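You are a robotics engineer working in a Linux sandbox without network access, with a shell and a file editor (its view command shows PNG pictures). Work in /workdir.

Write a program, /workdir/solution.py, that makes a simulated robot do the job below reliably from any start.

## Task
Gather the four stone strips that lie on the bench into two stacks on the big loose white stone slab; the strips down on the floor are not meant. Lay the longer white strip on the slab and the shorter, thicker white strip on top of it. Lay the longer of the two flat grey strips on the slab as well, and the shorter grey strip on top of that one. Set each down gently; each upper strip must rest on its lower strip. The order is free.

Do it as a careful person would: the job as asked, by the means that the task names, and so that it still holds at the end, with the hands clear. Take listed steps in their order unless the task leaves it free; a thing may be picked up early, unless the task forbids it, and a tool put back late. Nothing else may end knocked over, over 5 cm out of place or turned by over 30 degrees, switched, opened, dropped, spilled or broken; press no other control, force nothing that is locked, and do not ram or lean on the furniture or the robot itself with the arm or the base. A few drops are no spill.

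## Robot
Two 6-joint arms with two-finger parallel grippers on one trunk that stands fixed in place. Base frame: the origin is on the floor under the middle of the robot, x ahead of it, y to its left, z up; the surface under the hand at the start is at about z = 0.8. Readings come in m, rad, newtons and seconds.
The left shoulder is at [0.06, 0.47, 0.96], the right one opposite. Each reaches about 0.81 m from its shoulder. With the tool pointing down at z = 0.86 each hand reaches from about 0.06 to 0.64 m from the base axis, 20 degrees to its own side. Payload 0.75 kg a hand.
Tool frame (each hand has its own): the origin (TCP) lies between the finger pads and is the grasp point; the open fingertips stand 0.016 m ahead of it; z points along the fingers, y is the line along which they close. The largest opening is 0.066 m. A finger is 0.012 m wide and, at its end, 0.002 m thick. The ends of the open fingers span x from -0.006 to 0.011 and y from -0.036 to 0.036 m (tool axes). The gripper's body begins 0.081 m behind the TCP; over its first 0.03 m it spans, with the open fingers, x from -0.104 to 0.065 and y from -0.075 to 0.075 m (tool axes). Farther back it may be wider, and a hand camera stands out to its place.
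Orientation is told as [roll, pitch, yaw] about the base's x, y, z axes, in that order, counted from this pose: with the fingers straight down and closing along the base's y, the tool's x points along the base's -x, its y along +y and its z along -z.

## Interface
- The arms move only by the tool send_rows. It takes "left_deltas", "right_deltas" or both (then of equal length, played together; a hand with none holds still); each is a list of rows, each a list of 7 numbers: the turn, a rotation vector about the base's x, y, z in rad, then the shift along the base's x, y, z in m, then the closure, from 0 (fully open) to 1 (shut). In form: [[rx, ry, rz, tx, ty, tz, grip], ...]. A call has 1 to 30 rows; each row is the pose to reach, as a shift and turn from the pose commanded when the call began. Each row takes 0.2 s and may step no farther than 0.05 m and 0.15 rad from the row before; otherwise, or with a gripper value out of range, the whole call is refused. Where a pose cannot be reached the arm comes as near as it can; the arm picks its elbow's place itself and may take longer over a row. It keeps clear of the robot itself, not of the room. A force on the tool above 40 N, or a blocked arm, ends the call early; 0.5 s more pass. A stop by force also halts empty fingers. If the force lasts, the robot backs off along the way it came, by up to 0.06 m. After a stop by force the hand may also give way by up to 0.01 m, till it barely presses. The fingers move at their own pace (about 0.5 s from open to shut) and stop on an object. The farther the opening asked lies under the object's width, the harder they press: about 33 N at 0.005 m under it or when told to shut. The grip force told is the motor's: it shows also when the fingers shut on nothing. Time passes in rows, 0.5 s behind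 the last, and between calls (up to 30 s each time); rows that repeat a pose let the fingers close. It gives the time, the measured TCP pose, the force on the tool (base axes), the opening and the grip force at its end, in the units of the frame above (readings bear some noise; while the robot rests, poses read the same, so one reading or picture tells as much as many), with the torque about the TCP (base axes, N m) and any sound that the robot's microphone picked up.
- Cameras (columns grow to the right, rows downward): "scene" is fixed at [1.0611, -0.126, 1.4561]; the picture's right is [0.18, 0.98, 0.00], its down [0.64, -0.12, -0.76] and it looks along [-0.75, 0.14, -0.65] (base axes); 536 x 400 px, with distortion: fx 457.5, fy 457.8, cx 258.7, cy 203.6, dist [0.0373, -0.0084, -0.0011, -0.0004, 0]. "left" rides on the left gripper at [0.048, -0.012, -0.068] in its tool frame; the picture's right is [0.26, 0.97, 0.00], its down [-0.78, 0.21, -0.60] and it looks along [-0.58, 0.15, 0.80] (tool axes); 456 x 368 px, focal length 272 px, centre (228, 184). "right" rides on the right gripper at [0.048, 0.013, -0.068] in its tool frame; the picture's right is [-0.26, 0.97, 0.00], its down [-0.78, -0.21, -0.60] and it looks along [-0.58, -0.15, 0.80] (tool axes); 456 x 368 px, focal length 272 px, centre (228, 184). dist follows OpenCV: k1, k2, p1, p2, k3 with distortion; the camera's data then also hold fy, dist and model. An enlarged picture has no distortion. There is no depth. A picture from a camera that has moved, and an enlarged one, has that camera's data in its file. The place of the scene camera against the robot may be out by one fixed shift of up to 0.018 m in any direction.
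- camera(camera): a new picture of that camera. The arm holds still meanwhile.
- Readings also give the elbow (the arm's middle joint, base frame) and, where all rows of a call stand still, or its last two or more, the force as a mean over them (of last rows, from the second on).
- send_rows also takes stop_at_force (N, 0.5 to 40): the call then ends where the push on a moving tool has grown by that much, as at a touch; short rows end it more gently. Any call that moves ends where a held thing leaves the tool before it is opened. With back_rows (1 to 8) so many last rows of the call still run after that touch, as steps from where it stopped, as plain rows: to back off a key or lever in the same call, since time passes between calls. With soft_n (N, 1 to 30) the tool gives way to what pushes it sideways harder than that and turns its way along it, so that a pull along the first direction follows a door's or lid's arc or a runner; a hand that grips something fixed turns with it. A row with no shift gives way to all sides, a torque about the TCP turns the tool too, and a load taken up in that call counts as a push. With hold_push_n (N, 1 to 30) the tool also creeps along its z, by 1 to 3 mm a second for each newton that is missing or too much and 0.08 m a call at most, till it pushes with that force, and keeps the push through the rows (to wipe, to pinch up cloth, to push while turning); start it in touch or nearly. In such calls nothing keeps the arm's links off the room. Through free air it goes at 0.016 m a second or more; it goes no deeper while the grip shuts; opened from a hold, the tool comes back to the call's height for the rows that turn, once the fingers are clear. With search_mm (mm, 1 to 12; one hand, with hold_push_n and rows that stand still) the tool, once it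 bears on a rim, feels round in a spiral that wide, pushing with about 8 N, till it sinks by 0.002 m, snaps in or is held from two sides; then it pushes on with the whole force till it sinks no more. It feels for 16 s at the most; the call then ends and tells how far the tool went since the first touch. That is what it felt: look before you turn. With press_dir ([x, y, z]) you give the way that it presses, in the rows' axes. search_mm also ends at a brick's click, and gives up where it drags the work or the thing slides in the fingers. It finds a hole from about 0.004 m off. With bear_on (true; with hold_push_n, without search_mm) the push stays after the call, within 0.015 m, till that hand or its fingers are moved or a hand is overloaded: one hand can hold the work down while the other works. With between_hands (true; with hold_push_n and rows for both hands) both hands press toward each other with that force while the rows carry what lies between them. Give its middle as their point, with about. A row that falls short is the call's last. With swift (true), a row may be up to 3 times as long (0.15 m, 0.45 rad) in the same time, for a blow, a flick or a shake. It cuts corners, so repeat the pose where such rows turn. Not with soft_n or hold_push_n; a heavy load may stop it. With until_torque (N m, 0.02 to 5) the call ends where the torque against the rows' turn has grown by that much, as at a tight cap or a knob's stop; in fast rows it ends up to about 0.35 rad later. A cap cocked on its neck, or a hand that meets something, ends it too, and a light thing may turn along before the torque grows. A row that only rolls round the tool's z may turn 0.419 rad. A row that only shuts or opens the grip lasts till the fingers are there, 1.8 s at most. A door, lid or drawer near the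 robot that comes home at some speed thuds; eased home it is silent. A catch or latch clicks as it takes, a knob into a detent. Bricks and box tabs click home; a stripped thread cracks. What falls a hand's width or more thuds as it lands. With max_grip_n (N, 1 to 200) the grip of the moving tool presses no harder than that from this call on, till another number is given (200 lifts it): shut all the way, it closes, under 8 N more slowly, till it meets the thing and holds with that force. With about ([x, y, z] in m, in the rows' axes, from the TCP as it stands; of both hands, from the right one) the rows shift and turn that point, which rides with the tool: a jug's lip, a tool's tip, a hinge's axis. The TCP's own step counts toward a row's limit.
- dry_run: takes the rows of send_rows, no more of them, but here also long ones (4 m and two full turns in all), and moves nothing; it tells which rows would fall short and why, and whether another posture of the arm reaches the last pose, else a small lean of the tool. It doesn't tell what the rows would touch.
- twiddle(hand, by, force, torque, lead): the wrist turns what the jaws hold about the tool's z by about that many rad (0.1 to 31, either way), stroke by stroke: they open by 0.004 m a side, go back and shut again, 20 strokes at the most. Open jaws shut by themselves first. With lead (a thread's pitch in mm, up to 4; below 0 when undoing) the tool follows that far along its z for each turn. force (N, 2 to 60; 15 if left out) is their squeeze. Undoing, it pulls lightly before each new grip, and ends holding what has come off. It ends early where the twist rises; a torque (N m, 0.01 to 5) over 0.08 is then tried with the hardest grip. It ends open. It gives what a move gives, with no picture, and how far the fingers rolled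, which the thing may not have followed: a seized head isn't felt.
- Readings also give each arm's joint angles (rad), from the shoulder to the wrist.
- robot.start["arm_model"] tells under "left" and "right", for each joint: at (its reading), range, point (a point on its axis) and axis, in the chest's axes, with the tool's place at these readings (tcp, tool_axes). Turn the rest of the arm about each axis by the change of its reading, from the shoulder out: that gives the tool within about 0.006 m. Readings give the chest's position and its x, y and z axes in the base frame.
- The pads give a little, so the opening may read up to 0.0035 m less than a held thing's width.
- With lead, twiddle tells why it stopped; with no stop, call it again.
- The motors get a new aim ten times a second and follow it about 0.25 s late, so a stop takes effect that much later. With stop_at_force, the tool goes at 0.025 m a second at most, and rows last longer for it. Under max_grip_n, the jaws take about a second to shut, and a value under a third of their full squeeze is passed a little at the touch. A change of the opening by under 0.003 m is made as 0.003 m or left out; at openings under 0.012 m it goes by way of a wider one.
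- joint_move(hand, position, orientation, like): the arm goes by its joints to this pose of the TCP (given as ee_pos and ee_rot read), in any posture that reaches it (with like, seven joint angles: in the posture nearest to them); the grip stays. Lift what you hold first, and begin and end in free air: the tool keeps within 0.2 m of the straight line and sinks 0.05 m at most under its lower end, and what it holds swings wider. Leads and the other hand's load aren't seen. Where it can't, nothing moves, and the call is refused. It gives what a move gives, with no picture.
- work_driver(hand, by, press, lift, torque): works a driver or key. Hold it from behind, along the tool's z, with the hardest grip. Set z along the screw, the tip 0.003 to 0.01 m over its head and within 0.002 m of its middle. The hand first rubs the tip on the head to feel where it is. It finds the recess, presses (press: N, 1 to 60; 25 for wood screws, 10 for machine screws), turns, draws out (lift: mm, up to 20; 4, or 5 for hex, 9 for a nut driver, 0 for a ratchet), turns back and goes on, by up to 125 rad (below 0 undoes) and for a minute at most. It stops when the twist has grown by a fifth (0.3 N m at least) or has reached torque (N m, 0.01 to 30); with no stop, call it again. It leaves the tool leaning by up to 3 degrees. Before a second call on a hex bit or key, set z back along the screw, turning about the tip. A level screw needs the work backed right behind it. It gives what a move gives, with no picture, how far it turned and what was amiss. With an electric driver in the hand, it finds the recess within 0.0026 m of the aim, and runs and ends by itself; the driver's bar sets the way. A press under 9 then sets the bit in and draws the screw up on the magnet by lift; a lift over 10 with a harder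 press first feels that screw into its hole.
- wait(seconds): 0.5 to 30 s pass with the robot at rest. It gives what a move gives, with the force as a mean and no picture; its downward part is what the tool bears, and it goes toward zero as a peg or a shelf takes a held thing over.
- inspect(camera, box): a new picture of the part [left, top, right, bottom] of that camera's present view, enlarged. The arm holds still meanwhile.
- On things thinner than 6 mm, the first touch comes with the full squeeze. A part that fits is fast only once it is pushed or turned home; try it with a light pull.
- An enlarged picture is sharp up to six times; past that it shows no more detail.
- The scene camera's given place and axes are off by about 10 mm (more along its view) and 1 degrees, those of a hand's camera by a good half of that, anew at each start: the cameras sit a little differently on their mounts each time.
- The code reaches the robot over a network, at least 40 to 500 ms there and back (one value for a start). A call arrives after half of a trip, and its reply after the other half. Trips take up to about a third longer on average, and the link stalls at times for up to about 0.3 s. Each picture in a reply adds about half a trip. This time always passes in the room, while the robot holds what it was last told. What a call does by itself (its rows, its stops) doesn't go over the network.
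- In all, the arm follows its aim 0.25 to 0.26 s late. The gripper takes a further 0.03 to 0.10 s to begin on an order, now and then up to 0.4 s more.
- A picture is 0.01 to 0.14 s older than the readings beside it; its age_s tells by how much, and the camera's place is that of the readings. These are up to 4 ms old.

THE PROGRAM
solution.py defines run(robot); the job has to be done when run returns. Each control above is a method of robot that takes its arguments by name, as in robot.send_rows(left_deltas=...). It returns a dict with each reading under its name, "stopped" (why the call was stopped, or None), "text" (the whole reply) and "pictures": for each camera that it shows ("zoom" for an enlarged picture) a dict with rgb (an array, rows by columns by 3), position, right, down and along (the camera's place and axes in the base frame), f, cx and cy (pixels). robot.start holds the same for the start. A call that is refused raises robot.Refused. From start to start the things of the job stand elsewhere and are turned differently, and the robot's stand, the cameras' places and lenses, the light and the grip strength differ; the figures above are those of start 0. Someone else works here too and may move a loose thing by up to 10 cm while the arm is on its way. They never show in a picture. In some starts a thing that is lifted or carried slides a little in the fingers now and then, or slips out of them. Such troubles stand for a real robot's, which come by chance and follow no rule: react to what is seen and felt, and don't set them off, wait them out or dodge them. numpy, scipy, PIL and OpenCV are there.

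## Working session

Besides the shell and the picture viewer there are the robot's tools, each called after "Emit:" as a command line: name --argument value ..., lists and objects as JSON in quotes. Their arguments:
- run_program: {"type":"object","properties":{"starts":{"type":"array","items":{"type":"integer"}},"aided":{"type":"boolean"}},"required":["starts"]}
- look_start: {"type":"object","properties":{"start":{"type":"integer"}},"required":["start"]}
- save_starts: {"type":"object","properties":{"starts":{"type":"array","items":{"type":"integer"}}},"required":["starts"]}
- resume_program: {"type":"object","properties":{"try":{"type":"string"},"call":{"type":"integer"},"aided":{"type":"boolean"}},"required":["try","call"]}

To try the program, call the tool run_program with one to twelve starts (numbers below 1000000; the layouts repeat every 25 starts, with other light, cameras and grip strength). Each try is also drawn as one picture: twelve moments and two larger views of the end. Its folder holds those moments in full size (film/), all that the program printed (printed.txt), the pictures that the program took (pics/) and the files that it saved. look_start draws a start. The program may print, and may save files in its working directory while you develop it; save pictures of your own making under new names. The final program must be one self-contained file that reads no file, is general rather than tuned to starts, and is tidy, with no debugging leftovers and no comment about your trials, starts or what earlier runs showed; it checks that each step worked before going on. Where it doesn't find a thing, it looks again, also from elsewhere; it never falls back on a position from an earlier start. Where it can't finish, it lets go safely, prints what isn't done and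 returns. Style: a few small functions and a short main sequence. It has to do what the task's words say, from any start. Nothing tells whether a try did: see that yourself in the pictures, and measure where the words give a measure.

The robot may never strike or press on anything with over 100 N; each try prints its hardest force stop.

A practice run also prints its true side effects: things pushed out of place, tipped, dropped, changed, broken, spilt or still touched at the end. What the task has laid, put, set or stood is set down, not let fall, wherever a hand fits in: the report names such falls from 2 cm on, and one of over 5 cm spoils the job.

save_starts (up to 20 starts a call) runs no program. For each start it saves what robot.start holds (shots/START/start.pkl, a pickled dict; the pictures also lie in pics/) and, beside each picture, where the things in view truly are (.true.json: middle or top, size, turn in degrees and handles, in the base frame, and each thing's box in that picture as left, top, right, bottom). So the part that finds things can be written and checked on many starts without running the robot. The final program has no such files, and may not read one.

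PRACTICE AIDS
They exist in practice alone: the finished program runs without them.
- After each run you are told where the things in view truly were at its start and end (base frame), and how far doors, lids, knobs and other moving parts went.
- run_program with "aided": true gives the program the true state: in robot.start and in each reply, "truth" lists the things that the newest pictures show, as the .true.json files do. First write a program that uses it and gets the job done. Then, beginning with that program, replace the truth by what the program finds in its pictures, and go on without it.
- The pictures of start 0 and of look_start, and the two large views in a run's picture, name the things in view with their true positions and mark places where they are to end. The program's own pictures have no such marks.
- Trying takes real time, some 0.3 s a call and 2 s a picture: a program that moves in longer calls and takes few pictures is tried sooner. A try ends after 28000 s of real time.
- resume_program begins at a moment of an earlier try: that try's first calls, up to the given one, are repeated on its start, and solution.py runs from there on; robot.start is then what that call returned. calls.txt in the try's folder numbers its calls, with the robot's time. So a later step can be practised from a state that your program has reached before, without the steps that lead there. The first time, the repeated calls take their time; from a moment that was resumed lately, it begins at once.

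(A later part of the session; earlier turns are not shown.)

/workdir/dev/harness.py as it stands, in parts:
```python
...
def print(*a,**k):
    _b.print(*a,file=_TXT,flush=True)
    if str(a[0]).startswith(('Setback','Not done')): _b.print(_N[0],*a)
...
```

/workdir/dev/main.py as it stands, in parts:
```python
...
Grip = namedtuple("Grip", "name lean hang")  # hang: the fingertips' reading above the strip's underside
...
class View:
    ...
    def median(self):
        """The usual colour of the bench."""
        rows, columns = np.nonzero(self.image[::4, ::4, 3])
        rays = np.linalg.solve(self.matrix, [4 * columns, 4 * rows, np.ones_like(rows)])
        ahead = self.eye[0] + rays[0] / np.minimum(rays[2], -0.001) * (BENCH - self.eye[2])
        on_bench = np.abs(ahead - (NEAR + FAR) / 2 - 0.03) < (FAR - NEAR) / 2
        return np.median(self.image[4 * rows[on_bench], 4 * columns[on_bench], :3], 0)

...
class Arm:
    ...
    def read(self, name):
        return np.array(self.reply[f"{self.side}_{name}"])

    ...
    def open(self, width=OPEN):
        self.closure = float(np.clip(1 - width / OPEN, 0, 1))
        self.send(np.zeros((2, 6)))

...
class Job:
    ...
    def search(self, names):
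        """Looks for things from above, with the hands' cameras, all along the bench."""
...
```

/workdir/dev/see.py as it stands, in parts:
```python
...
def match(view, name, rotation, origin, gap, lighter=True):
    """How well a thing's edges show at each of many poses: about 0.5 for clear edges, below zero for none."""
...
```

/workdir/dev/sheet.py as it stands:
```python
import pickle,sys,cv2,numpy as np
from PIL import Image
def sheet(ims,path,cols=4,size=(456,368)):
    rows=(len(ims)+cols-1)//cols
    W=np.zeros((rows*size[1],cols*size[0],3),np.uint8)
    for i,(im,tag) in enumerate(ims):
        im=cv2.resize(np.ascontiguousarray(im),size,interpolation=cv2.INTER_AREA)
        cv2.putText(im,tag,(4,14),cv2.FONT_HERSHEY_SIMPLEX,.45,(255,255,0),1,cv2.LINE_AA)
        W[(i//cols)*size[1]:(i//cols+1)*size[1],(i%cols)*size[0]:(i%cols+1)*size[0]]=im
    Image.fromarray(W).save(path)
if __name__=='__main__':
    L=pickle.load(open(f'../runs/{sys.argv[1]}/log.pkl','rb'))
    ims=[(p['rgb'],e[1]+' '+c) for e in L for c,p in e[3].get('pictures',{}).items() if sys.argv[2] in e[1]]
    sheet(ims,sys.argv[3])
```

```bash
cd /workdir/dev; sed -n 660,1000p main.py; cat harness.py; cat lg.sh; cat ed.py
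```

```text
        views = deepcopy(self.views)
        for view in views:
            view.white, view.colours = np.r_[self.brightness, view.median()[1:]], COLOURS
        self.hide(views, self.places.keys() - {SLAB})
        self.find(views, [name for name in RESTS_ON if name not in self.places], expected)
        missing = [name for name in RESTS_ON if name not in self.places or self.misses[name] > 1]
        if missing:
            self.search(missing)
        for name in (self.laid.keys() & self.places.keys()) - self.first_seen.keys():
            if (difference(self.felt(name), self.laid[name]) < (0.05, 0.035, 0.15)).all():
                self.first_seen[name] = self.places[name]
            else:
                del self.laid[name]
        for upper in filter(self.in_doubt, sorted(UPPERS)):
            self.look_closer(upper)

    def follow_slab(self, then, now):
        """If the slab has been moved, the stacks have gone along with it."""
        if np.abs(corners(SLAB) @ (turn(now.yaw) - turn(then.yaw)).T + now.foot - then.foot).max() > 0.03:
            for name in self.places.keys() - {SLAB}:
                foot, yaw = self.places[name]
                self.places[name] = Place(now.foot + turn(now.yaw - then.yaw) @ (foot - then.foot), yaw + now.yaw - then.yaw)
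            self.checked.clear()

    def survey(self):
        """Finds everything anew, save the stacks: any change in their looks calls for a new check instead."""
        self.offset = self.proven_offset
        earlier, self.views = self.views, [self.scene_view(zone) for zone in ZONES]
        expected = {name: place for name, place in self.places.items() if not self.misses[name]}
        self.places = {name: self.places[name] for upper in UPPERS & self.laid.keys() for name in (upper, RESTS_ON[upper])}
        self.checked = {name for name in self.checked if edge_change(earlier[0], self.views[0], name, self.places[name]) < SLIGHT}
        if not self.find(self.views[:1], [SLAB], expected):
            self.search([SLAB])
        if SLAB in self.places:
            self.follow_slab(expected.get(SLAB, self.places[SLAB]), self.places[SLAB])
            self.find_strips(expected)

    def change(self, name):
        """How much a thing has changed since the last survey, as far as the scene camera sees it past the arms."""
        earlier = min(self.views, key=lambda view: abs(np.mean(view.zone) - self.places[name].foot[1]))
        return edge_change(earlier, self.scene_view(earlier.zone), name, self.places[name])

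    def heed(self, doubt):
        """Whether a doubt that a picture raises is to stop the work; from the third time on, touch decides instead."""
        self.doubts[doubt] += 1
        return self.doubts[doubt] < 3

    def lighter(self, name):
        return "white" in name or self.places[name].foot[2] == BENCH

    def choose_seat(self, name, leans):
        """A place on the slab for a lower strip, in easy reach, that leaves room for the other stack."""
        other = next(lower for lower, below in RESTS_ON.items() if below == SLAB and lower != name)
        slab, level = self.felt(SLAB), self.top(SLAB)
        taken = other in self.places and self.places[other].foot[2] > BENCH

        def cost(strip, arm, x, leans):
            foot, yaw = np.insert(x[:, :2], 2, level, 1), x[:, 2]
            line = spine(strip, foot, yaw)
            depth = inset(line, SLAB, slab)
            effort = np.min([50 * arm.strain(foot + 0.04 * UP, yaw, lean) + lean ** 2 for lean in leans], 0)
            return line, (effort + 10 * np.clip(0.03 - depth, 0, None).mean(1) + 30 * np.clip(0.06 - depth[:, 6], 0, None)
                          + 30 * np.clip(NEAR - line[:, 0, 0], 0, None) + np.linalg.norm(foot - arm.shoulder, axis=1))

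        def rate(x):
            arm = self.arm_for[name]
            line, total = cost(name, arm, x[:, :3], leans)
            if taken:
                other_line = spine(other, *self.felt(other))[None]
            else:
                other_line, more = cost(other, next(a for a in self.arms if a is not arm), x[:, 3:], LEANS)
                total = total + more + (x[:, 2] - x[:, 5]) ** 2
            return -total - 30 * np.clip(0.085 - distance(line, other_line), 0, None)

        seeds = scatter(8000, (-0.1, -0.1, -1.1) * 2, (0.1, 0.1, 1.1) * 2) + (*slab.foot[:2], 0) * 2
        seat = climb(rate, seeds, lambda x, step: step * (0.02, 0.02, 0.15, 0.02, 0.02, 0.15), 30)[0][0]
        return Place(np.append(seat[:2], level), seat[2])

    def goal(self, name, leans=LEANS):
        """An upper strip goes where the hand let the lower one go, turned the same way, so that the arm's errors cancel."""
        return atop(RESTS_ON[name], self.felt(RESTS_ON[name])) if name in UPPERS else self.choose_seat(name, leans)

    def hand_pose(self, name, place, lean, height):
        """Fingertips and attitude that put the pads at a strip's middle, the fingertips this high over its underside."""
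        ahead = SIZE[name][2] / 2 * np.tan(lean) * heading(place.yaw)
        return place.foot + ahead + height * UP, attitude(place.yaw, lean)

    def way_round(self, arm, name):
        """A strip's place, with that of its two directions which is easier to take it by and to turn to its goal."""
        (foot, yaw), goal = self.felt(name), self.goal(name)
        yaws = [nearest_way(yaw, wanted) for wanted in (goal.yaw, arm.bearing(foot))]
        ways = [Place(foot, way) for way in yaws if abs(way - arm.bearing(foot)) < WRIST_ROLL]
        return min(ways, key=lambda place: arm.easiest(place, goal)[0] + 0.3 * abs(goal.yaw - place.yaw))

    def overview(self, arm, name, place):
        """Sights a strip from just behind its near end, where an unknown tilt of the hand misleads least."""
        def tip(lean):
            return place.foot - SIZE[name][0] / 2 * heading(place.yaw) + attitude(place.yaw, lean).apply((-0.02, 0, 0.115))

        lean = min(np.radians(np.arange(-20, 26, 5)), key=lambda a: 100 * arm.strain(tip(a), place.yaw, a) + abs(a))
        arm.go(tip(lean), attitude(place.yaw, lean))
        view, seeds = arm.look(), around(place, 0.06, 0.065, 0.15, 28000)
        seen = best(locate(view, shape, place.foot[2], seeds, (0.007, 0.003), self.lighter(name)) for shape in arm.shapes(name))
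        self.misses[name] = 0 if seen.score > FAINT else self.misses[name] + 1
        if self.misses[name]:
            raise Setback(f"the {name} strip isn't where it was seen")
        return view, seen

    def hover(self, arm, name, seen, lean):
        """Brings the open fingers over a strip's middle, by sight; returns its place, or None if it has been moved."""
        shape, place = seen.name, seen.place
        arm.open(SIZE[shape][1] + 0.024)
        for _ in range(4):
            arm.go(*self.hand_pose(shape, place, lean, SIZE[shape][2] + 0.025), within=0.005)
            view = arm.look((0.005, 0.04, 0.03), seen.tilt)
            close = locate(view, shape, place.foot[2], around(place, 0, 0.018, 0.15), (0.005, 0.002), self.lighter(name), seen.place)
            lost = close.score < 0.1 * close.share
            if (lost or self.change(name) > SLIGHT) and self.heed(f"{name} moved"):
                return None
            if lost:
                break
            _, across, skew = difference(close.place, place)
            place = close.place
            if across < 0.004 and skew < 0.04:
                break
        return place

    def drag_free(self, arm, name, place, lean):
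        """If a strip lies close beside something, draws it away from that with a fingertip on its top."""
        foot, yaw = self.places[name]
        sides = np.outer((1, -1), heading(yaw + np.pi / 2))
        beside = [thing for thing in self.places if thing != name and self.top(thing) > foot[2] + 0.005]
        gaps = -np.max([inset(foot + SIZE[name][1] / 2 * sides, thing, self.places[thing]) for thing in beside] + [(-1, -1)], 0)
        if gaps.min() < 0.025:
            away = sides[gaps.argmax()]
            tip, rotation = self.hand_pose(name, place, lean, SIZE[name][2])
            arm.rise()
            if -0.008 < arm.tap(tip - 0.002 * away, rotation) < 0.02:
                arm.send(np.outer(np.r_[[0] * 8, np.linspace(0, 0.04, 12)], np.r_[0, 0, 0, away]), hold_push_n=10, press_dir=[0, 0, -1])
            arm.rise()

    def pick(self, arm, name):
        """Takes a strip by its middle; returns where it lay."""
        _, seen = self.overview(arm, name, self.way_round(arm, name))
        self.offset = seen.place.foot - self.places[name].foot
        _, lean = arm.easiest(seen.place, self.goal(name))
        place = self.hover(arm, name, seen, lean)
        if not place:
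            raise Setback(f"the {name} strip has been moved")
        hang = arm.feel_down(*self.hand_pose(seen.name, place, lean, 0.0))
        if hang > SIZE[seen.name][2] - 0.006:
            self.drag_free(arm, name, place, lean)
            raise Setback(f"a finger landed on something beside the {name} strip")
        arm.open(0.0)
        misfit, shape = min((abs(arm.read("grip_width") - SIZE[shape][1]), shape) for shape in arm.shapes(name))
        if misfit > 0.0035:
            raise Setback(f"the fingers didn't shut on the {name} strip")
        arm.grip, self.proven_offset = Grip(shape, lean, max(hang, 0.0)), self.offset
        self.homes.setdefault(name, place)
        self.hide(self.views, [name])
        self.forget(name)
        return place

    def carry(self, arm, start, end):
        """Carries the held strip just clear of all that lies beneath it, and turns it only once it is under way."""
        name, lean, hang = arm.grip
        count = int(max(np.linalg.norm(end.foot - start.foot) / 0.05, abs(end.yaw - start.yaw) / 0.25)) + 1
        shares = np.linspace(0, 1, count + 1)
        feet = start.foot + np.outer(shares, end.foot - start.foot)
        yaws = start.yaw + np.clip(1.5 * shares - 0.5, 0, 1) * (end.yaw - start.yaw)
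        for k, (foot, yaw) in enumerate(zip(feet, yaws)):
            swept = spine(name, feet, yaws)[max(k - 1, 0):k + 2]
            beneath = [self.top(thing) for thing in self.places if inset(swept, thing, self.felt(thing)).max() > -0.04]
            level = max([BENCH + 0.012, *beneath]) + CLEARANCE
            arm.go(*self.hand_pose(name, Place(np.append(foot[:2], level), yaw), lean, hang), 0.015, within=0.008)

    def touch_down(self, arm, goal):
        """Lowers the held strip until it rests, again if it is off to one side; false if it doesn't rest at the goal's level."""
        name, lean, hang = arm.grip
        tip, rotation = self.hand_pose(name, goal, lean, hang)
        for again in range(3):
            if again:
                arm.go(tip + CLEARANCE * UP, rotation, 0.01, within=0.008)
            if not -hang - 0.006 < arm.feel_down(tip, rotation) < 0.012:
                return False
            if name not in UPPERS or difference(Place(arm.tip, goal.yaw), Place(tip, goal.yaw))[1] < 0.003:
                break
        self.note_laid(name, Place(goal.foot + (arm.tip - tip) * (1, 1, 0), goal.yaw))
        return True

    def stand_up(self, arm, name, place):
        """Sets a strip that has rolled onto its side down where there is room, and tips it back with a fingertip."""
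        _, width, height = SIZE[name]
        side = np.sign((arm.lost_at - place.foot) @ heading(place.yaw + np.pi / 2))
        foot, yaw = self.homes[name]
        back, lean = side * heading(yaw + np.pi / 2), arm.grip.lean
        spot = Place(foot - 0.02 * back, yaw)
        self.carry(arm, place, spot)
        arm.feel_down(*self.hand_pose(arm.grip.name, spot, lean, arm.grip.hang))
        edge = np.append(arm.tip[:2], BENCH + width) + (height / 2 - 0.005) * back
        arm.let_go()
        arm.rise()
        arm.tap(edge, attitude(yaw, lean))
        arm.send(np.c_[np.zeros((12, 3)), np.linspace(-0.008 * UP, 1.7 * width * back - (width - 0.004) * UP, 12)])
        arm.lost_at = edge + 0.1 * back
        arm.rise()

    def lay(self, name):
        """Lays a strip on what it is to rest on; takes it back if that is no longer there."""
        arm, below = self.arm_for[name], RESTS_ON[name]
        origin = self.pick(arm, name)
        if arm.grip.name != name:
            self.stand_up(arm, name, origin)
            raise Setback(f"the {name} strip lay on its side")
        goal = self.goal(name, [arm.grip.lean])
        self.carry(arm, origin, goal)
        moved = self.change(below) > MARKED and self.heed(f"{name}'s seat moved")
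        if moved or not self.touch_down(arm, goal):
            self.carry(arm, goal, origin)
            if not moved and name in UPPERS:
                del self.laid[below], self.first_seen[below]
            raise Setback(f"the place for the {name} strip has changed")
        arm.let_go()

    def check(self, upper):
        """Feels with shut fingers whether an upper strip's top is as high as on its lower one."""
        arm, place = self.arm_for[upper], self.felt(upper)
        tip, rotation = self.hand_pose(upper, place, arm.easiest(place)[1], SIZE[upper][2])
        arm.go(tip + 0.08 * UP, rotation)
        for aside in np.outer((0, 0.009, -0.009), heading(place.yaw + np.pi / 2)):
            gap = arm.tap(tip + aside, rotation)
            arm.rise()
            if -0.005 < gap < 0.009:
                self.checked.add(upper)
                return
        self.forget(upper)
        self.misses[upper] += 1
        raise Setback(f"the {upper} strip isn't on the {RESTS_ON[upper]} strip")

    def advance(self, name):
        self.tries[name] += 1
        if name not in UPPERS:
            self.assign_arm(name)
        if name in UPPERS and name in self.laid:
            self.check(name)
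        else:
            self.lay(name)

    def clear_hands(self):
        for arm in self.arms:
            arm.withdraw()
            if arm.mount is None:
                arm.find_mount()

    def next_strip(self):
        return next((name for name, below in RESTS_ON.items()
                     if name in self.places and self.done(below) and not self.done(name) and self.tries[name] < TRIES), None)


def run(robot):
    job = Job(robot)
    for _ in range(5 * TRIES):
        try:
            job.clear_hands()
            job.survey()
            if not job.next_strip():
                break
            job.advance(job.next_strip())
        except Setback as setback:
            print(f"Setback: {setback}.")
    for name, below in RESTS_ON.items():
        if not job.done(name):
            print(f"Not done: the {name} strip doesn't rest on the {below}{'' if below == SLAB else ' strip'}.")


# ---- practice harness (not part of the final program)
import pickle as _pickle, time as _time, traceback as _tb, sys as _sys
np.set_printoptions(suppress=True, linewidth=220, precision=4)
import builtins as _b
_TXT=open('log.txt','w')
def print(*a,**k):
    _b.print(*a,file=_TXT,flush=True)
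    if str(a[0]).startswith(('Setback','Not done')): _b.print(_N[0],*a)
_LOG=[]; _FITS=[]; _TRUTH={}; _OTHER={}; _N=[0]
_NAMES={.297:'long white',.239:'short white',.301:'long grey',.201:'short grey',.315:'slab'}
def _note(r):
    for t in r.get('truth',[]) or []:
        if 'stone' in t['name'] and t.get('size') and t['size'][0] in _NAMES:
            n=_NAMES[t['size'][0]]; o=_TRUTH.get(n); _TRUTH[n]=t
            if o and (np.abs(np.subtract(o['centre'],t['centre'])).max()>.0025 or abs(o['yaw']-t['yaw'])>1.5 or abs(o['tilt']-t['tilt'])>1.5):
                print('      TRUTH',n,t['centre'],t['yaw'],'tilt',t['tilt'],t['foot_top_z'])
class _Robot:
    def __init__(s,r): s._r=r; s.start=r.start; s.Refused=r.Refused; _note(r.start)
    def __getattr__(s,name):
        def f(**kw):
            r=getattr(s._r,name)(**kw); _N[0]+=1; _note(r)
            _LOG.append((name,_where(),kw,r)); return r
        return f
def _where():
    f=_sys._getframe(); out=[]
    while f:
        n=f.f_code.co_name
        if not n.startswith(('_','<')) and n not in('f','run','call','best','send','lay','clear_hands','advance','find_strips') and f.f_globals is globals(): out.append(n)
        f=f.f_back
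    return '.'.join(out[::-1])
_vinit=View.__init__
def _init(s,picture,*a,**k): _vinit(s,picture,*a,**k); s.rgb=picture['rgb']; s.call=_N[0]
View.__init__=_init
_locate=locate
def locate(view,name,level,seeds,gaps,*a,**k):
    t=_time.process_time(); r=_locate(view,name,level,seeds,gaps,*a,**k); parts=[name]
    st={k_:v for k_,v in view.__dict__.items() if k_!='image'}; st['mask']=np.packbits(view.image[...,3]>0)
    _FITS.append(dict(where=_where(),view=st,parts=parts,level=level,seeds=(seeds.min(0),seeds.max(0),len(seeds)),gaps=gaps,a=[tuple(x) if isinstance(x,tuple) else x for x in a],k={i:(tuple(x) if isinstance(x,tuple) else x) for i,x in k.items()},place=tuple(r.place),score=r.score,share=r.share,tilt=r.tilt,hull=r.hull,truth=dict(_TRUTH)))
    if 'survey' not in _where() or 'closer' in _where():
        print(f'   fit#{len(_FITS)-1} {_where()} {parts} {r.place.foot} yaw {np.degrees(r.place.yaw):.1f} score {r.score:.2f}/{r.share:.2f} tilt {np.degrees(r.tilt).round(1)} {_time.process_time()-t:.1f}s')
    return r
_move=Arm.move
def _mv(s,tip,rot,*a,**k):
    w=_where(); r=_move(s,tip,rot,*a,**k); e=-s.way_to(tip,rot)*1e3
    print(f'{_N[0]:3d} {s.side} {w:28s} tip {s.tip} yaw {np.degrees(s.read("ee_rot")[2]):.1f} err {e[:3].round(0)} {((s.tip-tip)*1e3).round(1)} F {s.read("contact_force")} w {s.read("grip_width")} {"" if r else s.reply["stopped"]}'); return r
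Arm.move=_mv
_survey=Job.survey
def _sv(s):
    n=len(_FITS); _survey(s); best={}
    for f in _FITS[n:]: best.setdefault('+'.join(f['parts'])+('@' if 'search' in f['where'] else ''),[]).append(round(float(f['score']),2))
    print(_N[0],'SURVEY',best,'checked',s.checked)
    for n,p in s.places.items():
        t=_TRUTH.get(n); print(f'      {n:12s} {p.foot} {np.degrees(p.yaw):.1f}',(f"truth {t['centre']} {t['yaw']} tilt {t['tilt']}" if t else ''))
Job.survey=_sv
_un=Job.change
def _u(s,n):
    r=_un(s,n); print('   CHANGE',n,round(float(r),2),'call',_N[0]); return r
Job.change=_u
_pick=Job.pick
def _pk(s,arm,name):
    print('=== PICK',name); r=_pick(s,arm,name); print('    grip',arm.grip,'offset',s.offset,'mount',arm.mount); return r
Job.pick=_pk
_run=run
def run(robot):
    try: _run(_Robot(robot))
    except Exception: _tb.print_exc(file=_sys.stdout)
    finally: _pickle.dump((_LOG,_FITS),open('log.pkl','wb'))
_send=Arm.send
def _sd(s,rows,**k):
    a=s.tip; r=_send(s,rows,**k)
    if k: print(_N[0],'SEND',k,'moved',(s.tip-a)*1e3,'F',s.read('contact_force'),s.reply['stopped'])
    return r
Arm.send=_sd
#!/bin/bash
# lg.sh RUN FROMCALL TOCALL : log lines between two calls
awk -v a=$2 -v b=$3 '{ if (match($0,/^ *[0-9]+ /)) n=$1+0; if (n>=a && n<=b) print }' /workdir/runs/$1/log.txt | sed -E 's/ +/ /g; s/np.float64//g' | cut -c1-${4:-170}
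class Ed:
    def __init__(s,p='/workdir/dev/main.py'): s.p=p; s.s=open(p).read()
    def __call__(s,a,b):
        assert s.s.count(a)==1,(s.s.count(a),a); s.s=s.s.replace(a,b)
    def save(s): compile(s.s,'m','exec'); open(s.p,'w').write(s.s)
```

```bash
cd /workdir/dev; grep -nE "PICK|grip Grip|Setback|SURVEY|overview \[|closer" /workdir/runs/027_start214/log.txt | sed -E 's/ +/ /g; s/np.float64//g' | cut -c1-220
```

```text
3:9 SURVEY {'slab': [0.5], 'long white': [0.51, 0.37, 0.52, 0.51, 0.37, 0.52], 'short white': [0.5, 0.23, 0.51, 0.5, 0.23, 0.51], 'long grey': [0.46, 0.47, 0.12, 0.46, 0.47, 0.12], 'short grey': [0.04, 0.48, 0.14, 0.18, 
9:=== PICK long grey
24: grip Grip(name='long grey', lean=(0.0), hang=(0.00039442400160460966)) offset [ 0.0164 -0.0005 0. ] mount [ 0.0028 0.0019 -0.0016]
45:49 SURVEY {'slab': [0.46], 'long white': [0.51, 0.3, 0.52, 0.51, 0.3, 0.52], 'short white': [0.5, 0.21, 0.51, 0.5, 0.21, 0.51], 'long grey': [0.39, 0.32, 0.1, 0.39, 0.32, 0.1], 'short grey': [0.08, 0.48, 0.18, 0.14, 0
51:=== PICK short grey
67: grip Grip(name='short grey', lean=(0.0), hang=(0.00017384835160794143)) offset [0.0177 0.0029 0. ] mount [ 0.0028 0.0019 -0.0016]
84:Setback: TEST DROP of short grey 23 mm aside
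86:Setback: the short grey strip slipped out of the fingers.
89: 89 right survey.look_closer.overview.go tip [ 0.2156 -0.0504 0.9206] yaw -17.4 err [-19. 11. -1.] [-4.4 -1.7 -9.4] F [ -6.1 -16.6 -4.2] w 0.066 
90: fit#81 survey.look_closer.overview.locate ['long grey'] [ 0.3753 -0.1106 0.815 ] yaw -17.6 score 0.41/1.00 tilt [ 0.4 -1. ] 0.3s
91: 92 right survey.look_closer.withdraw.go tip [ 0.2289 -0.2974 1.0352] yaw 0.0 err [ 9. 5. -0.] [-1.1 2.6 5.2] F [7.8 8.7 4.1] w 0.066 
92: fit#82 survey.look_closer.locate ['short grey'] [ 0.3771 -0.1496 0.815 ] yaw -19.1 score 0.29/0.90 tilt [2.6 4.1] 0.4s
93:92 SURVEY {'slab': [0.45], 'long white': [0.51, 0.33, 0.52, 0.51, 0.33, 0.52], 'short white': [0.5, 0.24, 0.51, 0.5, 0.24, 0.51], 'long grey': [0.44, 0.37, 0.12, 0.3, 0.23, 0.12, 0.41], 'short grey': [0.2, 0.21, 0.16,
136:Setback: the short grey strip isn't on the long grey strip.
153:181 right survey.look_closer.overview.go tip [ 0.2215 -0.0476 0.9207] yaw -16.6 err [-19. -5. 5.] [-0.8 0.1 -9.3] F [ -6.1 -16.9 -5.2] w 0.066 
154: fit#120 survey.look_closer.overview.locate ['long grey'] [ 0.3774 -0.1057 0.815 ] yaw -17.6 score 0.40/1.00 tilt [-1.1 -0.4] 0.4s
155:184 right survey.look_closer.withdraw.go tip [ 0.2296 -0.2992 1.0303] yaw -0.1 err [ 3. 7. -2.] [-0.4 0.8 0.3] F [7.6 8.8 4.8] w 0.066 
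156: fit#121 survey.look_closer.locate ['short grey'] [ 0.3735 -0.1457 0.815 ] yaw -18.5 score 0.32/0.99 tilt [1.4 3. ] 0.6s
157:184 SURVEY {'slab': [0.45], 'long white': [0.51, 0.34, 0.52, 0.51, 0.34, 0.52], 'short white': [0.5, 0.25, 0.51, 0.5, 0.25, 0.51], 'long grey': [0.44, 0.36, 0.12, 0.44, 0.36, 0.12, 0.4], 'short grey': [0.24, 0.24, 0.
163:=== PICK short grey
180: grip Grip(name='rolled short grey', lean=(0.0), hang=(0.011488520027092664)) offset [0.006 0.0189 0. ] mount [ 0.0028 0.0019 -0.0016]
218:Setback: the short grey strip lay on its side.
221:238 SURVEY {'slab': [0.45], 'long white': [0.51, 0.32, 0.52, 0.51, 0.32, 0.52], 'short white': [0.5, 0.21, 0.51, 0.5, 0.21, 0.51], 'long grey': [0.39, 0.34, 0.12, 0.39, 0.34, 0.12], 'short grey': [0.08, 0.49, 0.17, 0
227:=== PICK short grey
244: grip Grip(name='short grey', lean=(0.0), hang=(0.0004060639959145851)) offset [0.0144 0.0023 0. ] mount [ 0.0028 0.0019 -0.0016]
271:280 SURVEY {'slab': [0.46], 'long white': [0.51, 0.22, 0.52, 0.51, 0.22, 0.52], 'short white': [0.5, 0.2, 0.51, 0.5, 0.2, 0.51]} checked set()
287:297 SURVEY {'slab': [0.46], 'long white': [0.51, 0.22, 0.52, 0.51, 0.22, 0.52], 'short white': [0.5, 0.21, 0.51, 0.5, 0.21, 0.51]} checked {'short grey'}
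293:=== PICK long white
307: grip Grip(name='long white', lean=(0.2617993877991494), hang=(0.0016715745299120677)) offset [0.0222 0.0055 0. ] mount [ 0.0029 -0.0021 -0.0036]
332:335 SURVEY {'slab': [0.45], 'long white': [0.44, 0.21, 0.43, 0.43, 0.21, 0.11], 'short white': [0.28, 0.21, 0.18, -0.02, -0.07, -0.01, 0.5, 0.21, 0.5]} checked {'short grey'}
338:=== PICK short white
349: grip Grip(name='short white', lean=(0.3490658503988659), hang=(0.0022387130259418075)) offset [0.0251 0.0068 0. ] mount [ 0.0029 -0.0021 -0.0036]
369:Setback: TEST DROP of short white 23 mm aside
371:Setback: the short white strip slipped out of the fingers.
374:371 left survey.look_closer.overview.go tip [0.2456 0.0705 0.9247] yaw -24.1 err [17. 11. 6.] [-2.1 3.6 -5.3] F [-6.9 15.8 -4.1] w 0.066 
375: fit#214 survey.look_closer.overview.locate ['long white'] [0.4578 0.0308 0.815 ] yaw -23.1 score 0.47/1.00 tilt [2.3 1.7] 0.3s
376:374 left survey.look_closer.withdraw.go tip [0.2298 0.2994 1.0382] yaw -0.2 err [ 2. -3. -4.] [-0.2 -0.6 8.2] F [ 7.1 -8.7 3.9] w 0.066 
377: fit#215 survey.look_closer.locate ['short white'] [0.3626 0.016 0.815 ] yaw -25.0 score 0.45/1.00 tilt [-4.6 -4.9] 0.6s
378:374 SURVEY {'slab': [0.41], 'long white': [0.45, 0.22, 0.1, 0.45, 0.22, 0.1, 0.47], 'short white': [0.3, 0.21, 0.18, 0.41, 0.21, 0.18, 0.45]} checked {'short grey'}
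384:=== PICK short white
398: grip Grip(name='rolled short white', lean=(0.3490658503988659), hang=(0.011677505999423743)) offset [0.1332 0.0641 0. ] mount [ 0.0029 -0.0021 -0.0036]
444:Setback: the short white strip lay on its side.
447:430 SURVEY {'slab': [0.45], 'long white': [0.43, 0.21, 0.42, 0.44, 0.21, 0.19], 'short white': [0.28, 0.2, 0.19, 0.5, 0.2, 0.51]} checked {'short grey'}
453:=== PICK short white
457:Setback: the short white strip isn't where it was seen.
459:437 SURVEY {'slab': [0.45], 'long white': [0.43, 0.21, 0.42, 0.44, 0.21, 0.18], 'short white': [0.28, 0.21, 0.18, 0.5, 0.21, 0.51]} checked {'short grey'}
465:=== PICK short white
469:Setback: the short white strip isn't where it was seen.
485:482 SURVEY {'slab': [0.45], 'long white': [0.42, 0.22, 0.42, 0.44, 0.22, 0.16], 'short white': [0.28, 0.21, 0.18, 0.5, 0.21, 0.51], 'short white@': [0.23, 0.31, 0.46, 0.48, 0.18, 0.17, 0.12, 0.1, 0.15, 0.06, 0.25, -0
491:=== PICK short white
506: grip Grip(name='short white', lean=(0.3490658503988659), hang=(0.002463232764083667)) offset [0.1375 0.0659 0. ] mount [ 0.0029 -0.0021 -0.0036]
562:Setback: the place for the short white strip has changed.
579:546 SURVEY {'slab': [0.45], 'long white': [0.42, 0.21, 0.42, 0.44, 0.21, 0.1], 'short white': [0.28, 0.21, 0.18, 0.5, 0.21, 0.51]} checked {'short grey'}
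585:=== PICK long white
603: grip Grip(name='long white', lean=(0.5235987755982988), hang=(0.00412297756259572)) offset [0.0987 0.0008 0. ] mount [ 0.0029 -0.0021 -0.0036]
625:589 SURVEY {'slab': [0.42], 'long white': [0.42, 0.21, 0.42, 0.44, 0.21, 0.11], 'short white': [0.27, 0.21, 0.18, 0.02, -0.07, 0.03, 0.5, 0.21, 0.5]} checked {'short grey'}
631:=== PICK short white
645: grip Grip(name='short white', lean=(0.6108652381980153), hang=(0.0043408529370261295)) offset [0.0312 0.0044 0. ] mount [ 0.0029 -0.0021 -0.0036]
679:633 SURVEY {'slab': [0.41]} checked {'short grey'}
695:650 SURVEY {'slab': [0.41]} checked {'short white', 'short grey'}
```

```bash
cd /workdir/dev; cat inject_roll.py; echo ------; cat inject_slab.py; echo -----; cat inject_drop.py; cat score.py; cat resume.py
```

```text
# ---- practice only: lets the short grey strip go over the edge of the long one
_carry3=Job.carry; _ROLLED=set()
def _cy3(s,arm,start,end):
    name=arm.grip.name
    if name in _ROLLED or name not in WHICH: return _carry3(s,arm,start,end)
    _ROLLED.add(name); left=heading(end.yaw+np.pi/2); side=np.sign((start.foot-end.foot)@left)
    k=int(round(abs(s.robot.start['pictures']['scene']['position'][0])*1e4))%4
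    _carry3(s,arm,start,Place(end.foot+side*(.019+.002*k)*left,end.yaw))
    print(f'Setback: TEST DROP of {name} {19+2*k} mm aside')
    arm.grip=None; arm.lost_at=arm.tip; arm.open(OPEN); arm.open(0.0); raise Setback(f'the {name} strip slipped out of the fingers')
Job.carry=_cy3
------

# ---- practice only: the idle hand shoves the slab while a strip is on its way
_carry2=Job.carry; _SHOVED=[]
def _cy2(s,arm,start,end):
    n=list(RESTS_ON).index(arm.grip.name.replace('rolled ',''))
    which=1+int(round(abs(s.robot.start['pictures']['scene']['position'][0])*1e4))%3
    if not _SHOVED and n==which:
        _SHOVED.append(1); other=next(a for a in s.arms if a is not arm); t=_TRUTH['slab']
        slab=Place(np.array([*t['centre'][:2],.8]),np.radians(t['yaw'])); d=np.array([0,other.outward,0.])
        base=slab.foot+(.015,0,0); r=next(r for r in np.arange(0,.3,.002) if inset(base+r*d,SLAB,slab)<-.012)
        p=base+r*d; lean=other.easiest(Place(p,0.),Place(p-.07*d,0.))[1]
        print(f'Setback: TEST SHOVE while holding {arm.grip.name}, from',t['centre'],t['yaw'])
        other.go(p+.09*UP,attitude(0.,lean)); other.tap(p,attitude(0.,lean))
        other.send(np.c_[np.zeros((24,3)),np.linspace(.003*UP,-.11*d+.003*UP,24)])
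        other.send(np.c_[np.zeros((4,3)),np.linspace(0*UP,.04*d,4)])
        other.withdraw(); s.robot.camera(camera='scene'); t=_TRUTH['slab']
        print('Setback: TEST SHOVE to',t['centre'],t['yaw'])
    return _carry2(s,arm,start,end)
Job.carry=_cy2
-----

# ---- practice only: lets each strip go once on its way, to try the recovery
_carry=Job.carry; _DROPPED=set(); _RNG=[None]
def _cy(s,arm,start,end):
    name=arm.grip.name
    if _RNG[0] is None: _RNG[0]=np.random.default_rng(int(abs(s.robot.start['pictures']['scene']['position'][0])*1e6)+SALT)
    if name in _DROPPED or name not in WHICH: return _carry(s,arm,start,end)
    _DROPPED.add(name); count=int(max(np.linalg.norm(end.foot-start.foot)/.05,abs(end.yaw-start.yaw)/.25))+1
    at=_RNG[0].integers(max(1,int(FROM*count)),count+1); k=[0]; go=arm.go
    def g(*a,**kw):
        go(*a,**kw)
        if k[0]==at:
            print(f'Setback: TEST DROP of {name} at step {at} of {count}')
            arm.grip=None; arm.lost_at=arm.tip; arm.open(SIZE[name][1]+.012); arm.open(0.0); raise Setback(f'the {name} strip slipped out of the fingers')
        k[0]+=1
    arm.go=g
    try: _carry(s,arm,start,end)
    finally: del arm.go
Job.carry=_cy
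# score.py RUNPREFIX : end state from the logged truth, top forces, probe effects
import pickle,sys,glob,numpy as np
N={.297:'long white',.239:'short white',.301:'long grey',.201:'short grey',.315:'slab'}
for d in sorted(glob.glob(f'../runs/{sys.argv[1]}*')):
    L,F=pickle.load(open(d+'/log.pkl','rb')); T={}; out=[]; before=None; fmax=0; probes=[]
    for name,where,kw,r in L:
        if where.startswith('check') and before is None: before=dict(T)
        for t in r.get('truth',[]) or []:
            if 'stone' in t['name'] and t.get('size') and t['size'][0] in N: T[N[t['size'][0]]]=t
        if not where.startswith('check') and before:
            probes.append(max(np.linalg.norm(np.subtract(T[n]['centre'],before[n]['centre'])) for n in before)*1e3); before=None
        if name=='send_rows': fmax=max(fmax,r[('left' if 'left_deltas' in kw else 'right')+'_contact_force'][2])
    for c in('grey','white'):
        a,b=T['long '+c],T['short '+c]; y=np.radians(a['yaw']); v=np.subtract(b['centre'],a['centre'])*1e3
        out.append(f"{c}: along {v[0]*np.cos(y)+v[1]*np.sin(y):4.0f} across {-v[0]*np.sin(y)+v[1]*np.cos(y):3.0f} dz {v[2]:3.0f} skew {(b['yaw']-a['yaw']+90)%180-90:3.0f}")
    print(d[8:],' | '.join(out),'| Fz max',fmax,'| probe shifts',np.round(probes,0))

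# ---- practice only: begins from a moment of an earlier try
import json as _json
_run2=run
def run(robot):
    class R:
        Refused=robot.Refused
        def __getattr__(s,n): return getattr(robot,n)
    r=R(); r.start=dict(robot.start); r.start.update(robot.camera(camera='scene')); r.start.setdefault('arm_model',_json.loads('{"left": {"at": [0.89186, 0.22096, 0.0, 1.40063, 0.0, 1.53222, 0.88959], "range": [[-3.05433, 3.05433], [-1.81514, 1.22173], [0.0, 0.0], [0.03491, 3.10669], [-3.05433, 3.05433], [-1.8326, 2.19911], [-3.05433, 3.05433]], "point": [[0.06, 0.47, -0.048], [0.06, 0.47, 0.0], [0.06, 0.47, 0.0], [0.1378, 0.3736, 0.2796], [0.2632, 0.2181, 0.2695], [0.3259, 0.1404, 0.2644], [0.3251, 0.1414, 0.1596]], "axis": [[0.0, 0.0, -1.0], [0.7783, 0.6279, 0.0], [0.0, 0.0, 0.0], [0.7783, 0.6279, 0.0], [-0.6271, 0.7773, 0.0509], [0.7783, 0.6279, 0.0001], [0.0077, -0.0096, 0.9999]], "slides": [false, false, false, false, false, false, false], "tcp": [0.3245, 0.1423, 0.0646], "tool_axes": [[-1.0, 0.0015, 0.0069], [0.0015, 1.0, 0.0096], [-0.0069, 0.0096, -0.9999]]}, "right": {"at": [0.89029, 0.21328, 0.0, 1.32156, 0.00105, 1.61513, 0.8882], "range": [[-3.05433, 3.05433], [-1.81514, 1.22173], [0.0, 0.0], [0.03491, 3.10669], [-3.05433, 3.05433], [-1.8326, 2.19911], [-3.05433, 3.05433]], "point": [[0.06, -0.47, -0.0481], [0.06, -0.47, 0.0], [0.06, -0.47, 0.0], [0.1366, -0.3754, 0.2806], [0.2623, -0.22, 0.2878], [0.3252, -0.1424, 0.2914], [0.3246, -0.143, 0.1866]], "axis": [[0.0, 0.0, 1.0], [-0.7773, 0.6292, 0.0], [0.0, 0.0, 0.0], [-0.7773, 0.6292, 0.0], [0.6288, 0.7768, 0.0359], [-0.7773, 0.6291, 0.001], [-0.0061, -0.006, -1.0]], "slides": [false, false, false, false, false, false, false], "tcp": [0.3241, -0.1436, 0.0916], "tool_axes": [[-1.0, -0.0014, 0.0053], [-0.0014, 1.0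, -0.006], [-0.0053, -0.006, -1.0]]}}')); r.start.setdefault('chest position',[0,0,.96])
    _run2(r)
```

```bash
cd /workdir/dev; sed -n 364,400p /workdir/runs/027_start214/log.txt | sed -E 's/ +/ /g; s/np.float64//g' | cut -c1-200
```

```text
359 left carry.go tip [0.4038 0.1019 0.8635] yaw -20.8 err [ 2. 7. -5.] [-1.2 -1.6 -3.7] F [ 12.5 -17.1 -7.9] w 0.0257 
 TRUTH short white [0.405, 0.065, 0.882] 157.0 tilt 0 [0.866, 0.897]
360 left carry.go tip [0.4112 0.06 0.8693] yaw -22.5 err [-2. 1. -2.] [ 0.8 -0.2 2.1] F [-11.8 15.5 -4.6] w 0.0257 
 TRUTH short white [0.41, 0.022, 0.879] 155.0 tilt 0 [0.863, 0.894]
361 left carry.go tip [0.4157 0.017 0.8666] yaw -24.7 err [-2. 1. -6.] [-0.2 0.1 -0.6] F [-12.9 20.1 -5.9] w 0.0257 
Setback: TEST DROP of short white 23 mm aside
 TRUTH short white [0.42, 0.045, 0.828] 156.0 tilt 90 [0.815, 0.841]
Setback: the short white strip slipped out of the fingers.
365 left withdraw.rise tip [0.3967 0.0237 0.9247] yaw -25.2 err [ 3. -4. -5.] [-0. -2. 3.2] F [ 3.1 -3.1 -7.4] w 0.02 
367 left withdraw.go tip [0.2321 0.2971 1.0455] yaw 0.1 err [-12. -31. 2.] [ 2.1 -2.9 15.5] F [ 6.8 -9.4 5. ] w 0.066 
371 left survey.look_closer.overview.go tip [0.2456 0.0705 0.9247] yaw -24.1 err [17. 11. 6.] [-2.1 3.6 -5.3] F [-6.9 15.8 -4.1] w 0.066 
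 fit#214 survey.look_closer.overview.locate ['long white'] [0.4578 0.0308 0.815 ] yaw -23.1 score 0.47/1.00 tilt [2.3 1.7] 0.3s
374 left survey.look_closer.withdraw.go tip [0.2298 0.2994 1.0382] yaw -0.2 err [ 2. -3. -4.] [-0.2 -0.6 8.2] F [ 7.1 -8.7 3.9] w 0.066 
 fit#215 survey.look_closer.locate ['short white'] [0.3626 0.016 0.815 ] yaw -25.0 score 0.45/1.00 tilt [-4.6 -4.9] 0.6s
374 SURVEY {'slab': [0.41], 'long white': [0.45, 0.22, 0.1, 0.45, 0.22, 0.1, 0.47], 'short white': [0.3, 0.21, 0.18, 0.41, 0.21, 0.18, 0.45]} checked {'short grey'}
 short grey [ 0.3652 -0.1158 0.827 ] -12.8 truth [0.38, -0.106, 0.833] 167.0 tilt 0
 long grey [ 0.3652 -0.1158 0.815 ] -12.8 truth [0.382, -0.098, 0.821] -13.0 tilt 0
 slab [ 0.3789 -0.0718 0.8 ] 2.0 truth [0.394, -0.061, 0.807] 1.0 tilt 0
 short white [ 0.2865 -0.0238 0.815 ] -25.0 truth [0.42, 0.045, 0.828] 156.0 tilt 90
 long white [ 0.3816 -0.0089 0.815 ] -23.7 truth [0.398, 0.002, 0.825] 156.0 tilt 0
=== PICK short white
375 left pick.overview.go tip [0.2351 0.0804 0.9222] yaw -24.5 err [18. 10. 9.] [-1.2 5.4 -7.8] F [-4.7 14.2 -1.7] w 0.066 
 fit#216 pick.overview.locate ['short white'] [0.413 0.039 0.815] yaw -24.5 score 0.45/1.00 tilt [ 2.8 -1.5] 0.2s
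 fit#217 pick.overview.locate ['rolled short white'] [0.4197 0.0403 0.815 ] yaw -25.0 score 0.49/1.00 tilt [ 0.8 -2.1] 0.2s
379 left pick.hover.go tip [0.4216 0.0403 0.859 ] yaw -25.4 err [ 4. 9. -7.] [-2.5 2. -7. ] F [-11. 14. 1.2] w 0.054 
380 left pick.hover.go tip [0.4278 0.035 0.8691] yaw -24.9 err [-11. -6. -0.] [ 3.8 -3.3 3.1] F [-3.6 6. -6.1] w 0.054 
381 left pick.hover.go tip [0.4261 0.0371 0.8657] yaw -24.9 err [-1. -7. 2.] [ 2.1 -1.2 -0.3] F [ 13.9 -16.3 -2.5] w 0.054 
 fit#218 pick.hover.locate ['rolled short white'] [0.4215 0.0415 0.815 ] yaw -24.5 score 0.30/0.60 tilt [ 1.6 -1.6] 0.1s
 CHANGE short white 0.05 call 384
385 left pick.feel_down tip [0.4261 0.0391 0.8573] yaw -24.2 err [-11. -3. 3.] [ 0.3 -0.4 1.7] F [ 1.4 -5.1 5.9] w 0.054 
386 left pick.feel_down tip [0.4262 0.0404 0.8454] yaw -24.2 err [-3. -1. 6.] [ 0.4 0.8 -1.8] F [ 2.9 -3.2 6.8] w 0.054 
387 left pick.feel_down tip [0.4261 0.04 0.8341] yaw -24.8 err [-1. -3. -5.] [ 0.2 0.4 -1.3] F [ 3.3 -3.4 6.2] w 0.054 
388 left pick.feel_down tip [0.4283 0.0396 0.8291] yaw -24.3 err [-5. -7. 4.] [2.5 0. 2.6] F [-1.7 4.4 8.6] w 0.0535 
389 left pick.feel_down tip [0.4294 0.0396 0.8272] yaw -24.4 err [-5. -7. -3.] [1.1 0. 3.7] F [ 2. -0.3 12.7] w 0.053 
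 grip Grip(name='rolled short white', lean=(0.3490658503988659), hang=(0.011677505999423743)) offset [0.1332 0.0641 0. ] mount [ 0.0029 -0.0021 -0.0036]
 TRUTH short white [0.418, 0.045, 0.867] 155.0 tilt 89 [0.851, 0.883]
392 left stand_up.carry.go tip [0.4251 0.0394 0.8653] yaw -24.8 err [21. 18. -1.] [ -0.7 -0.1 -11.4] F [ -0.5 0.8 -14.6] w 0.0297 
```

```bash
cd /workdir/dev; ls ../runs | sed 's/_start.*//' | uniq -c; cat > t40.py <<'E'
import re,glob,numpy as np
num=lambda s:np.array([float(x) for x in re.findall(r'-?\d+\.?\d*(?:e-?\d+)?',s)])
rows=[]
for d in sorted(glob.glob('../runs/0[12]*')):
    try: T=open(d+'/log.txt').read().split('\n')
    except: continue
    offs=[]; tip=None; name=None; pend=None
    for l in T:
        if l.startswith('=== PICK'): name=l[9:].strip()
        m=re.search(r'grip Grip.*offset \[([^\]]*)\]',l)
        if m: offs.append(num(m.group(1))[:2])
        m=re.search(r'touch_down.feel_down\s+tip \[([^\]]*)\]',l)
        if m and name and name.startswith('long'): pend=(name,num(m.group(1))[:2],list(offs))
        if 'Setback' in l: pend=None
        if pend:
            m=re.match(r'\s+'+pend[0]+r'\s+\[([^\]]*)\]',l)
            if m:
                true=pend[1]-num(m.group(1))[:2]; o=np.array(pend[2])
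                rows.append((d[8:],pend[0],len(o),*(1e3*(o[-1]-true)),*(1e3*(np.median(o,0)-true)))); pend=None
    if len(offs)>1:
        o=np.array(offs); dev=np.abs(o-np.median(o,0)).max(0)*1e3
        if dev.max()>22: print(d[8:],(o*1e3).round(0).tolist())
a=np.array([r[3:] for r in rows if r[2]>1]); print(len(a))
for k,n in((slice(0,2),'own'),(slice(2,4),'median')):
    print(n,'mean',a[:,k].mean(0).round(1),'sd',a[:,k].std(0).round(1),'p95',np.percentile(np.abs(a[:,k]),95,axis=0).round(1),'max',np.abs(a[:,k]).max(0).round(1))
a=np.array([r[3:] for r in rows if r[2]==1]); print('first',len(a),a[:,:2].mean(0).round(1),a[:,:2].std(0).round(1),np.abs(a[:,:2]).max(0))
E
python3 t40.py
```

```text
      1 002
      3 003
      2 004
      2 005
      4 006
      4 007
      6 008
      6 009
      7 010
      6 011
     12 012
     12 017
      1 018
     12 019
      1 020
      1 021
     12 022
     12 023
      8 024
      8 025
      8 026
      6 027
010_start15 [[-10.0, 9.0], [-7.0, 11.0], [-24.0, -29.0], [-20.0, -30.0], [-21.0, -32.0], [-21.0, -32.0]]
011_start25 [[5.0, 31.0], [12.0, 58.0], [14.0, 32.0], [8.0, 7.0], [-6.0, 11.0], [3.0, 21.0], [-0.0, 16.0], [2.0, 16.0]]
011_start28 [[-7.0, 4.0], [-6.0, -13.0], [-28.0, -14.0], [3.0, -3.0], [2.0, -5.0]]
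011_start29 [[11.0, 24.0], [10.0, 26.0], [38.0, 34.0], [7.0, 29.0], [11.0, 23.0]]
019_start153 [[19.0, 42.0], [23.0, 47.0], [22.0, 6.0], [28.0, 2.0], [30.0, 14.0]]
022_start157 [[-27.0, -36.0], [-32.0, -51.0], [-29.0, -19.0], [-30.0, -20.0]]
022_start165 [[8.0, -15.0], [11.0, -15.0], [-15.0, -43.0], [-13.0, -39.0], [-5.0, -42.0]]
023_start177 [[29.0, -1.0], [28.0, 1.0], [23.0, 5.0], [26.0, 2.0], [20.0, 21.0], [23.0, 31.0], [13.0, 5.0], [13.0, 3.0], [14.0, 0.0]]
023_start179 [[-6.0, 22.0], [-11.0, 26.0], [-11.0, 26.0], [-23.0, 20.0], [-8.0, 20.0], [-6.0, 18.0], [-4.0, 15.0], [-40.0, -0.0], [-4.0, 21.0], [-43.0, -2.0]]
023_start184 [[-6.0, -38.0], [-7.0, -42.0], [-10.0, -50.0], [-41.0, -63.0], [-107.0, -106.0], [-9.0, -14.0], [3.0, -15.0], [4.0, -20.0]]
023_start186 [[58.0, -4.0], [61.0, -0.0], [60.0, 7.0], [55.0, 15.0], [65.0, 21.0], [53.0, -4.0], [6.0, 35.0]]
024_start179 [[-8.0, 24.0], [-33.0, 24.0], [-8.0, 18.0], [-9.0, 25.0], [-7.0, 21.0], [-7.0, 21.0], [-5.0, 25.0], [-1.0, 21.0]]
024_start184 [[-5.0, -40.0], [-7.0, -39.0], [-16.0, -42.0], [-13.0, -30.0], [-7.0, -11.0], [-7.0, -14.0], [4.0, -15.0], [3.0, -21.0], [18.0, -1.0]]
025_start190 [[3.0, -3.0], [5.0, -21.0], [-10.0, -32.0], [-6.0, -32.0]]
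025_start193 [[3.0, 2.0], [28.0, 24.0], [39.0, 17.0], [33.0, 2.0]]
025_start201 [[6.0, -7.0], [55.0, 26.0], [40.0, -2.0], [40.0, -14.0]]
026_start206 [[2.0, -3.0], [1.0, 1.0], [3.0, 12.0], [18.0, 76.0]]
026_start208 [[-1.0, 26.0], [9.0, 13.0], [8.0, 34.0], [13.0, 33.0], [32.0, 18.0], [-9.0, 20.0]]
026_start209 [[-3.0, -5.0], [-1.0, -7.0], [4.0, -3.0], [3.0, -4.0], [-36.0, -2.0], [-23.0, 9.0], [-3.0, -7.0], [6.0, 64.0]]
026_start210 [[8.0, 3.0], [11.0, 7.0], [22.0, -21.0], [28.0, -29.0], [28.0, -29.0]]
027_start214 [[16.0, -0.0], [18.0, 3.0], [6.0, 19.0], [14.0, 2.0], [22.0, 6.0], [25.0, 7.0], [133.0, 64.0], [138.0, 66.0], [99.0, 1.0], [31.0, 4.0]]
106
own mean [-4.2  4.2] sd [ 5. 35.] p95 [12.7 18.2] max [ 19.7 349.9]
median mean [-4.3  1.7] sd [ 9.5 34.3] p95 [16.8 20.1] max [ 69.  333.3]
first 46 [-4.5 -3.6] [10.3  8.6] [44.8 21.5]
```

```bash
cd /workdir/dev; cat show.py; python3 show.py 027_start214 214 215
```

```text
# show.py RUN [filter|ids] : sheet of fits with the fitted outlines
import pickle,sys,cv2,numpy as np
from sheet import sheet
def overlay(f,hull=None,gamma=.75):
    v=f['view']; im=(255*(v['rgb']/255.)**gamma).astype(np.uint8); m=np.unpackbits(v['mask'])[:im.shape[0]*im.shape[1]].reshape(im.shape[:2])
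    im[m==0]=im[m==0]//2+np.uint8([0,40,0])
    H=f['hull'] if hull is None else hull; n=5 if f['parts'][0]=='slab' else 4
    for k in range(len(H)//n):
        X=H[k*n:k*n+n]; Y=np.concatenate([np.linspace(a,b,30) for a,b in zip(X,np.roll(X,-1,0))]); u=(Y-v['eye'])@v['matrix'].T; ok=u[:,2]>.01; uv=u[:,:2]/np.maximum(u[:,2:],.01)
        for i,(a,b,o) in enumerate(zip(uv[:-1],uv[1:],ok[:-1]&ok[1:])):
            if o and i%2==0 and np.abs(a).max()<2000 and np.abs(b).max()<2000: cv2.line(im,tuple(np.int32(a*16)),tuple(np.int32(b*16)),(255,0,0) if k%2 else (0,200,255),1,cv2.LINE_AA,4)
    return im
def fits(run): return pickle.load(open(f'/workdir/runs/{run}/log.pkl','rb'))[1]
if __name__=='__main__':
    ims=[]
    for run in sys.argv[1].split(','):
        for i,f in enumerate(fits(run)):
            if any((a.isdigit() and int(a)==i) or (not a.isdigit() and a in f['where']) for a in sys.argv[2:]):
                ims.append((overlay(f),f"{run[9:]}#{i} {f['where'][:14]} {f['parts'][-1]} {f['score']:.2f}/{f['share']:.2f}"))
    print(len(ims)); sheet(ims[:20],'/tmp/a.png',4)
2
```

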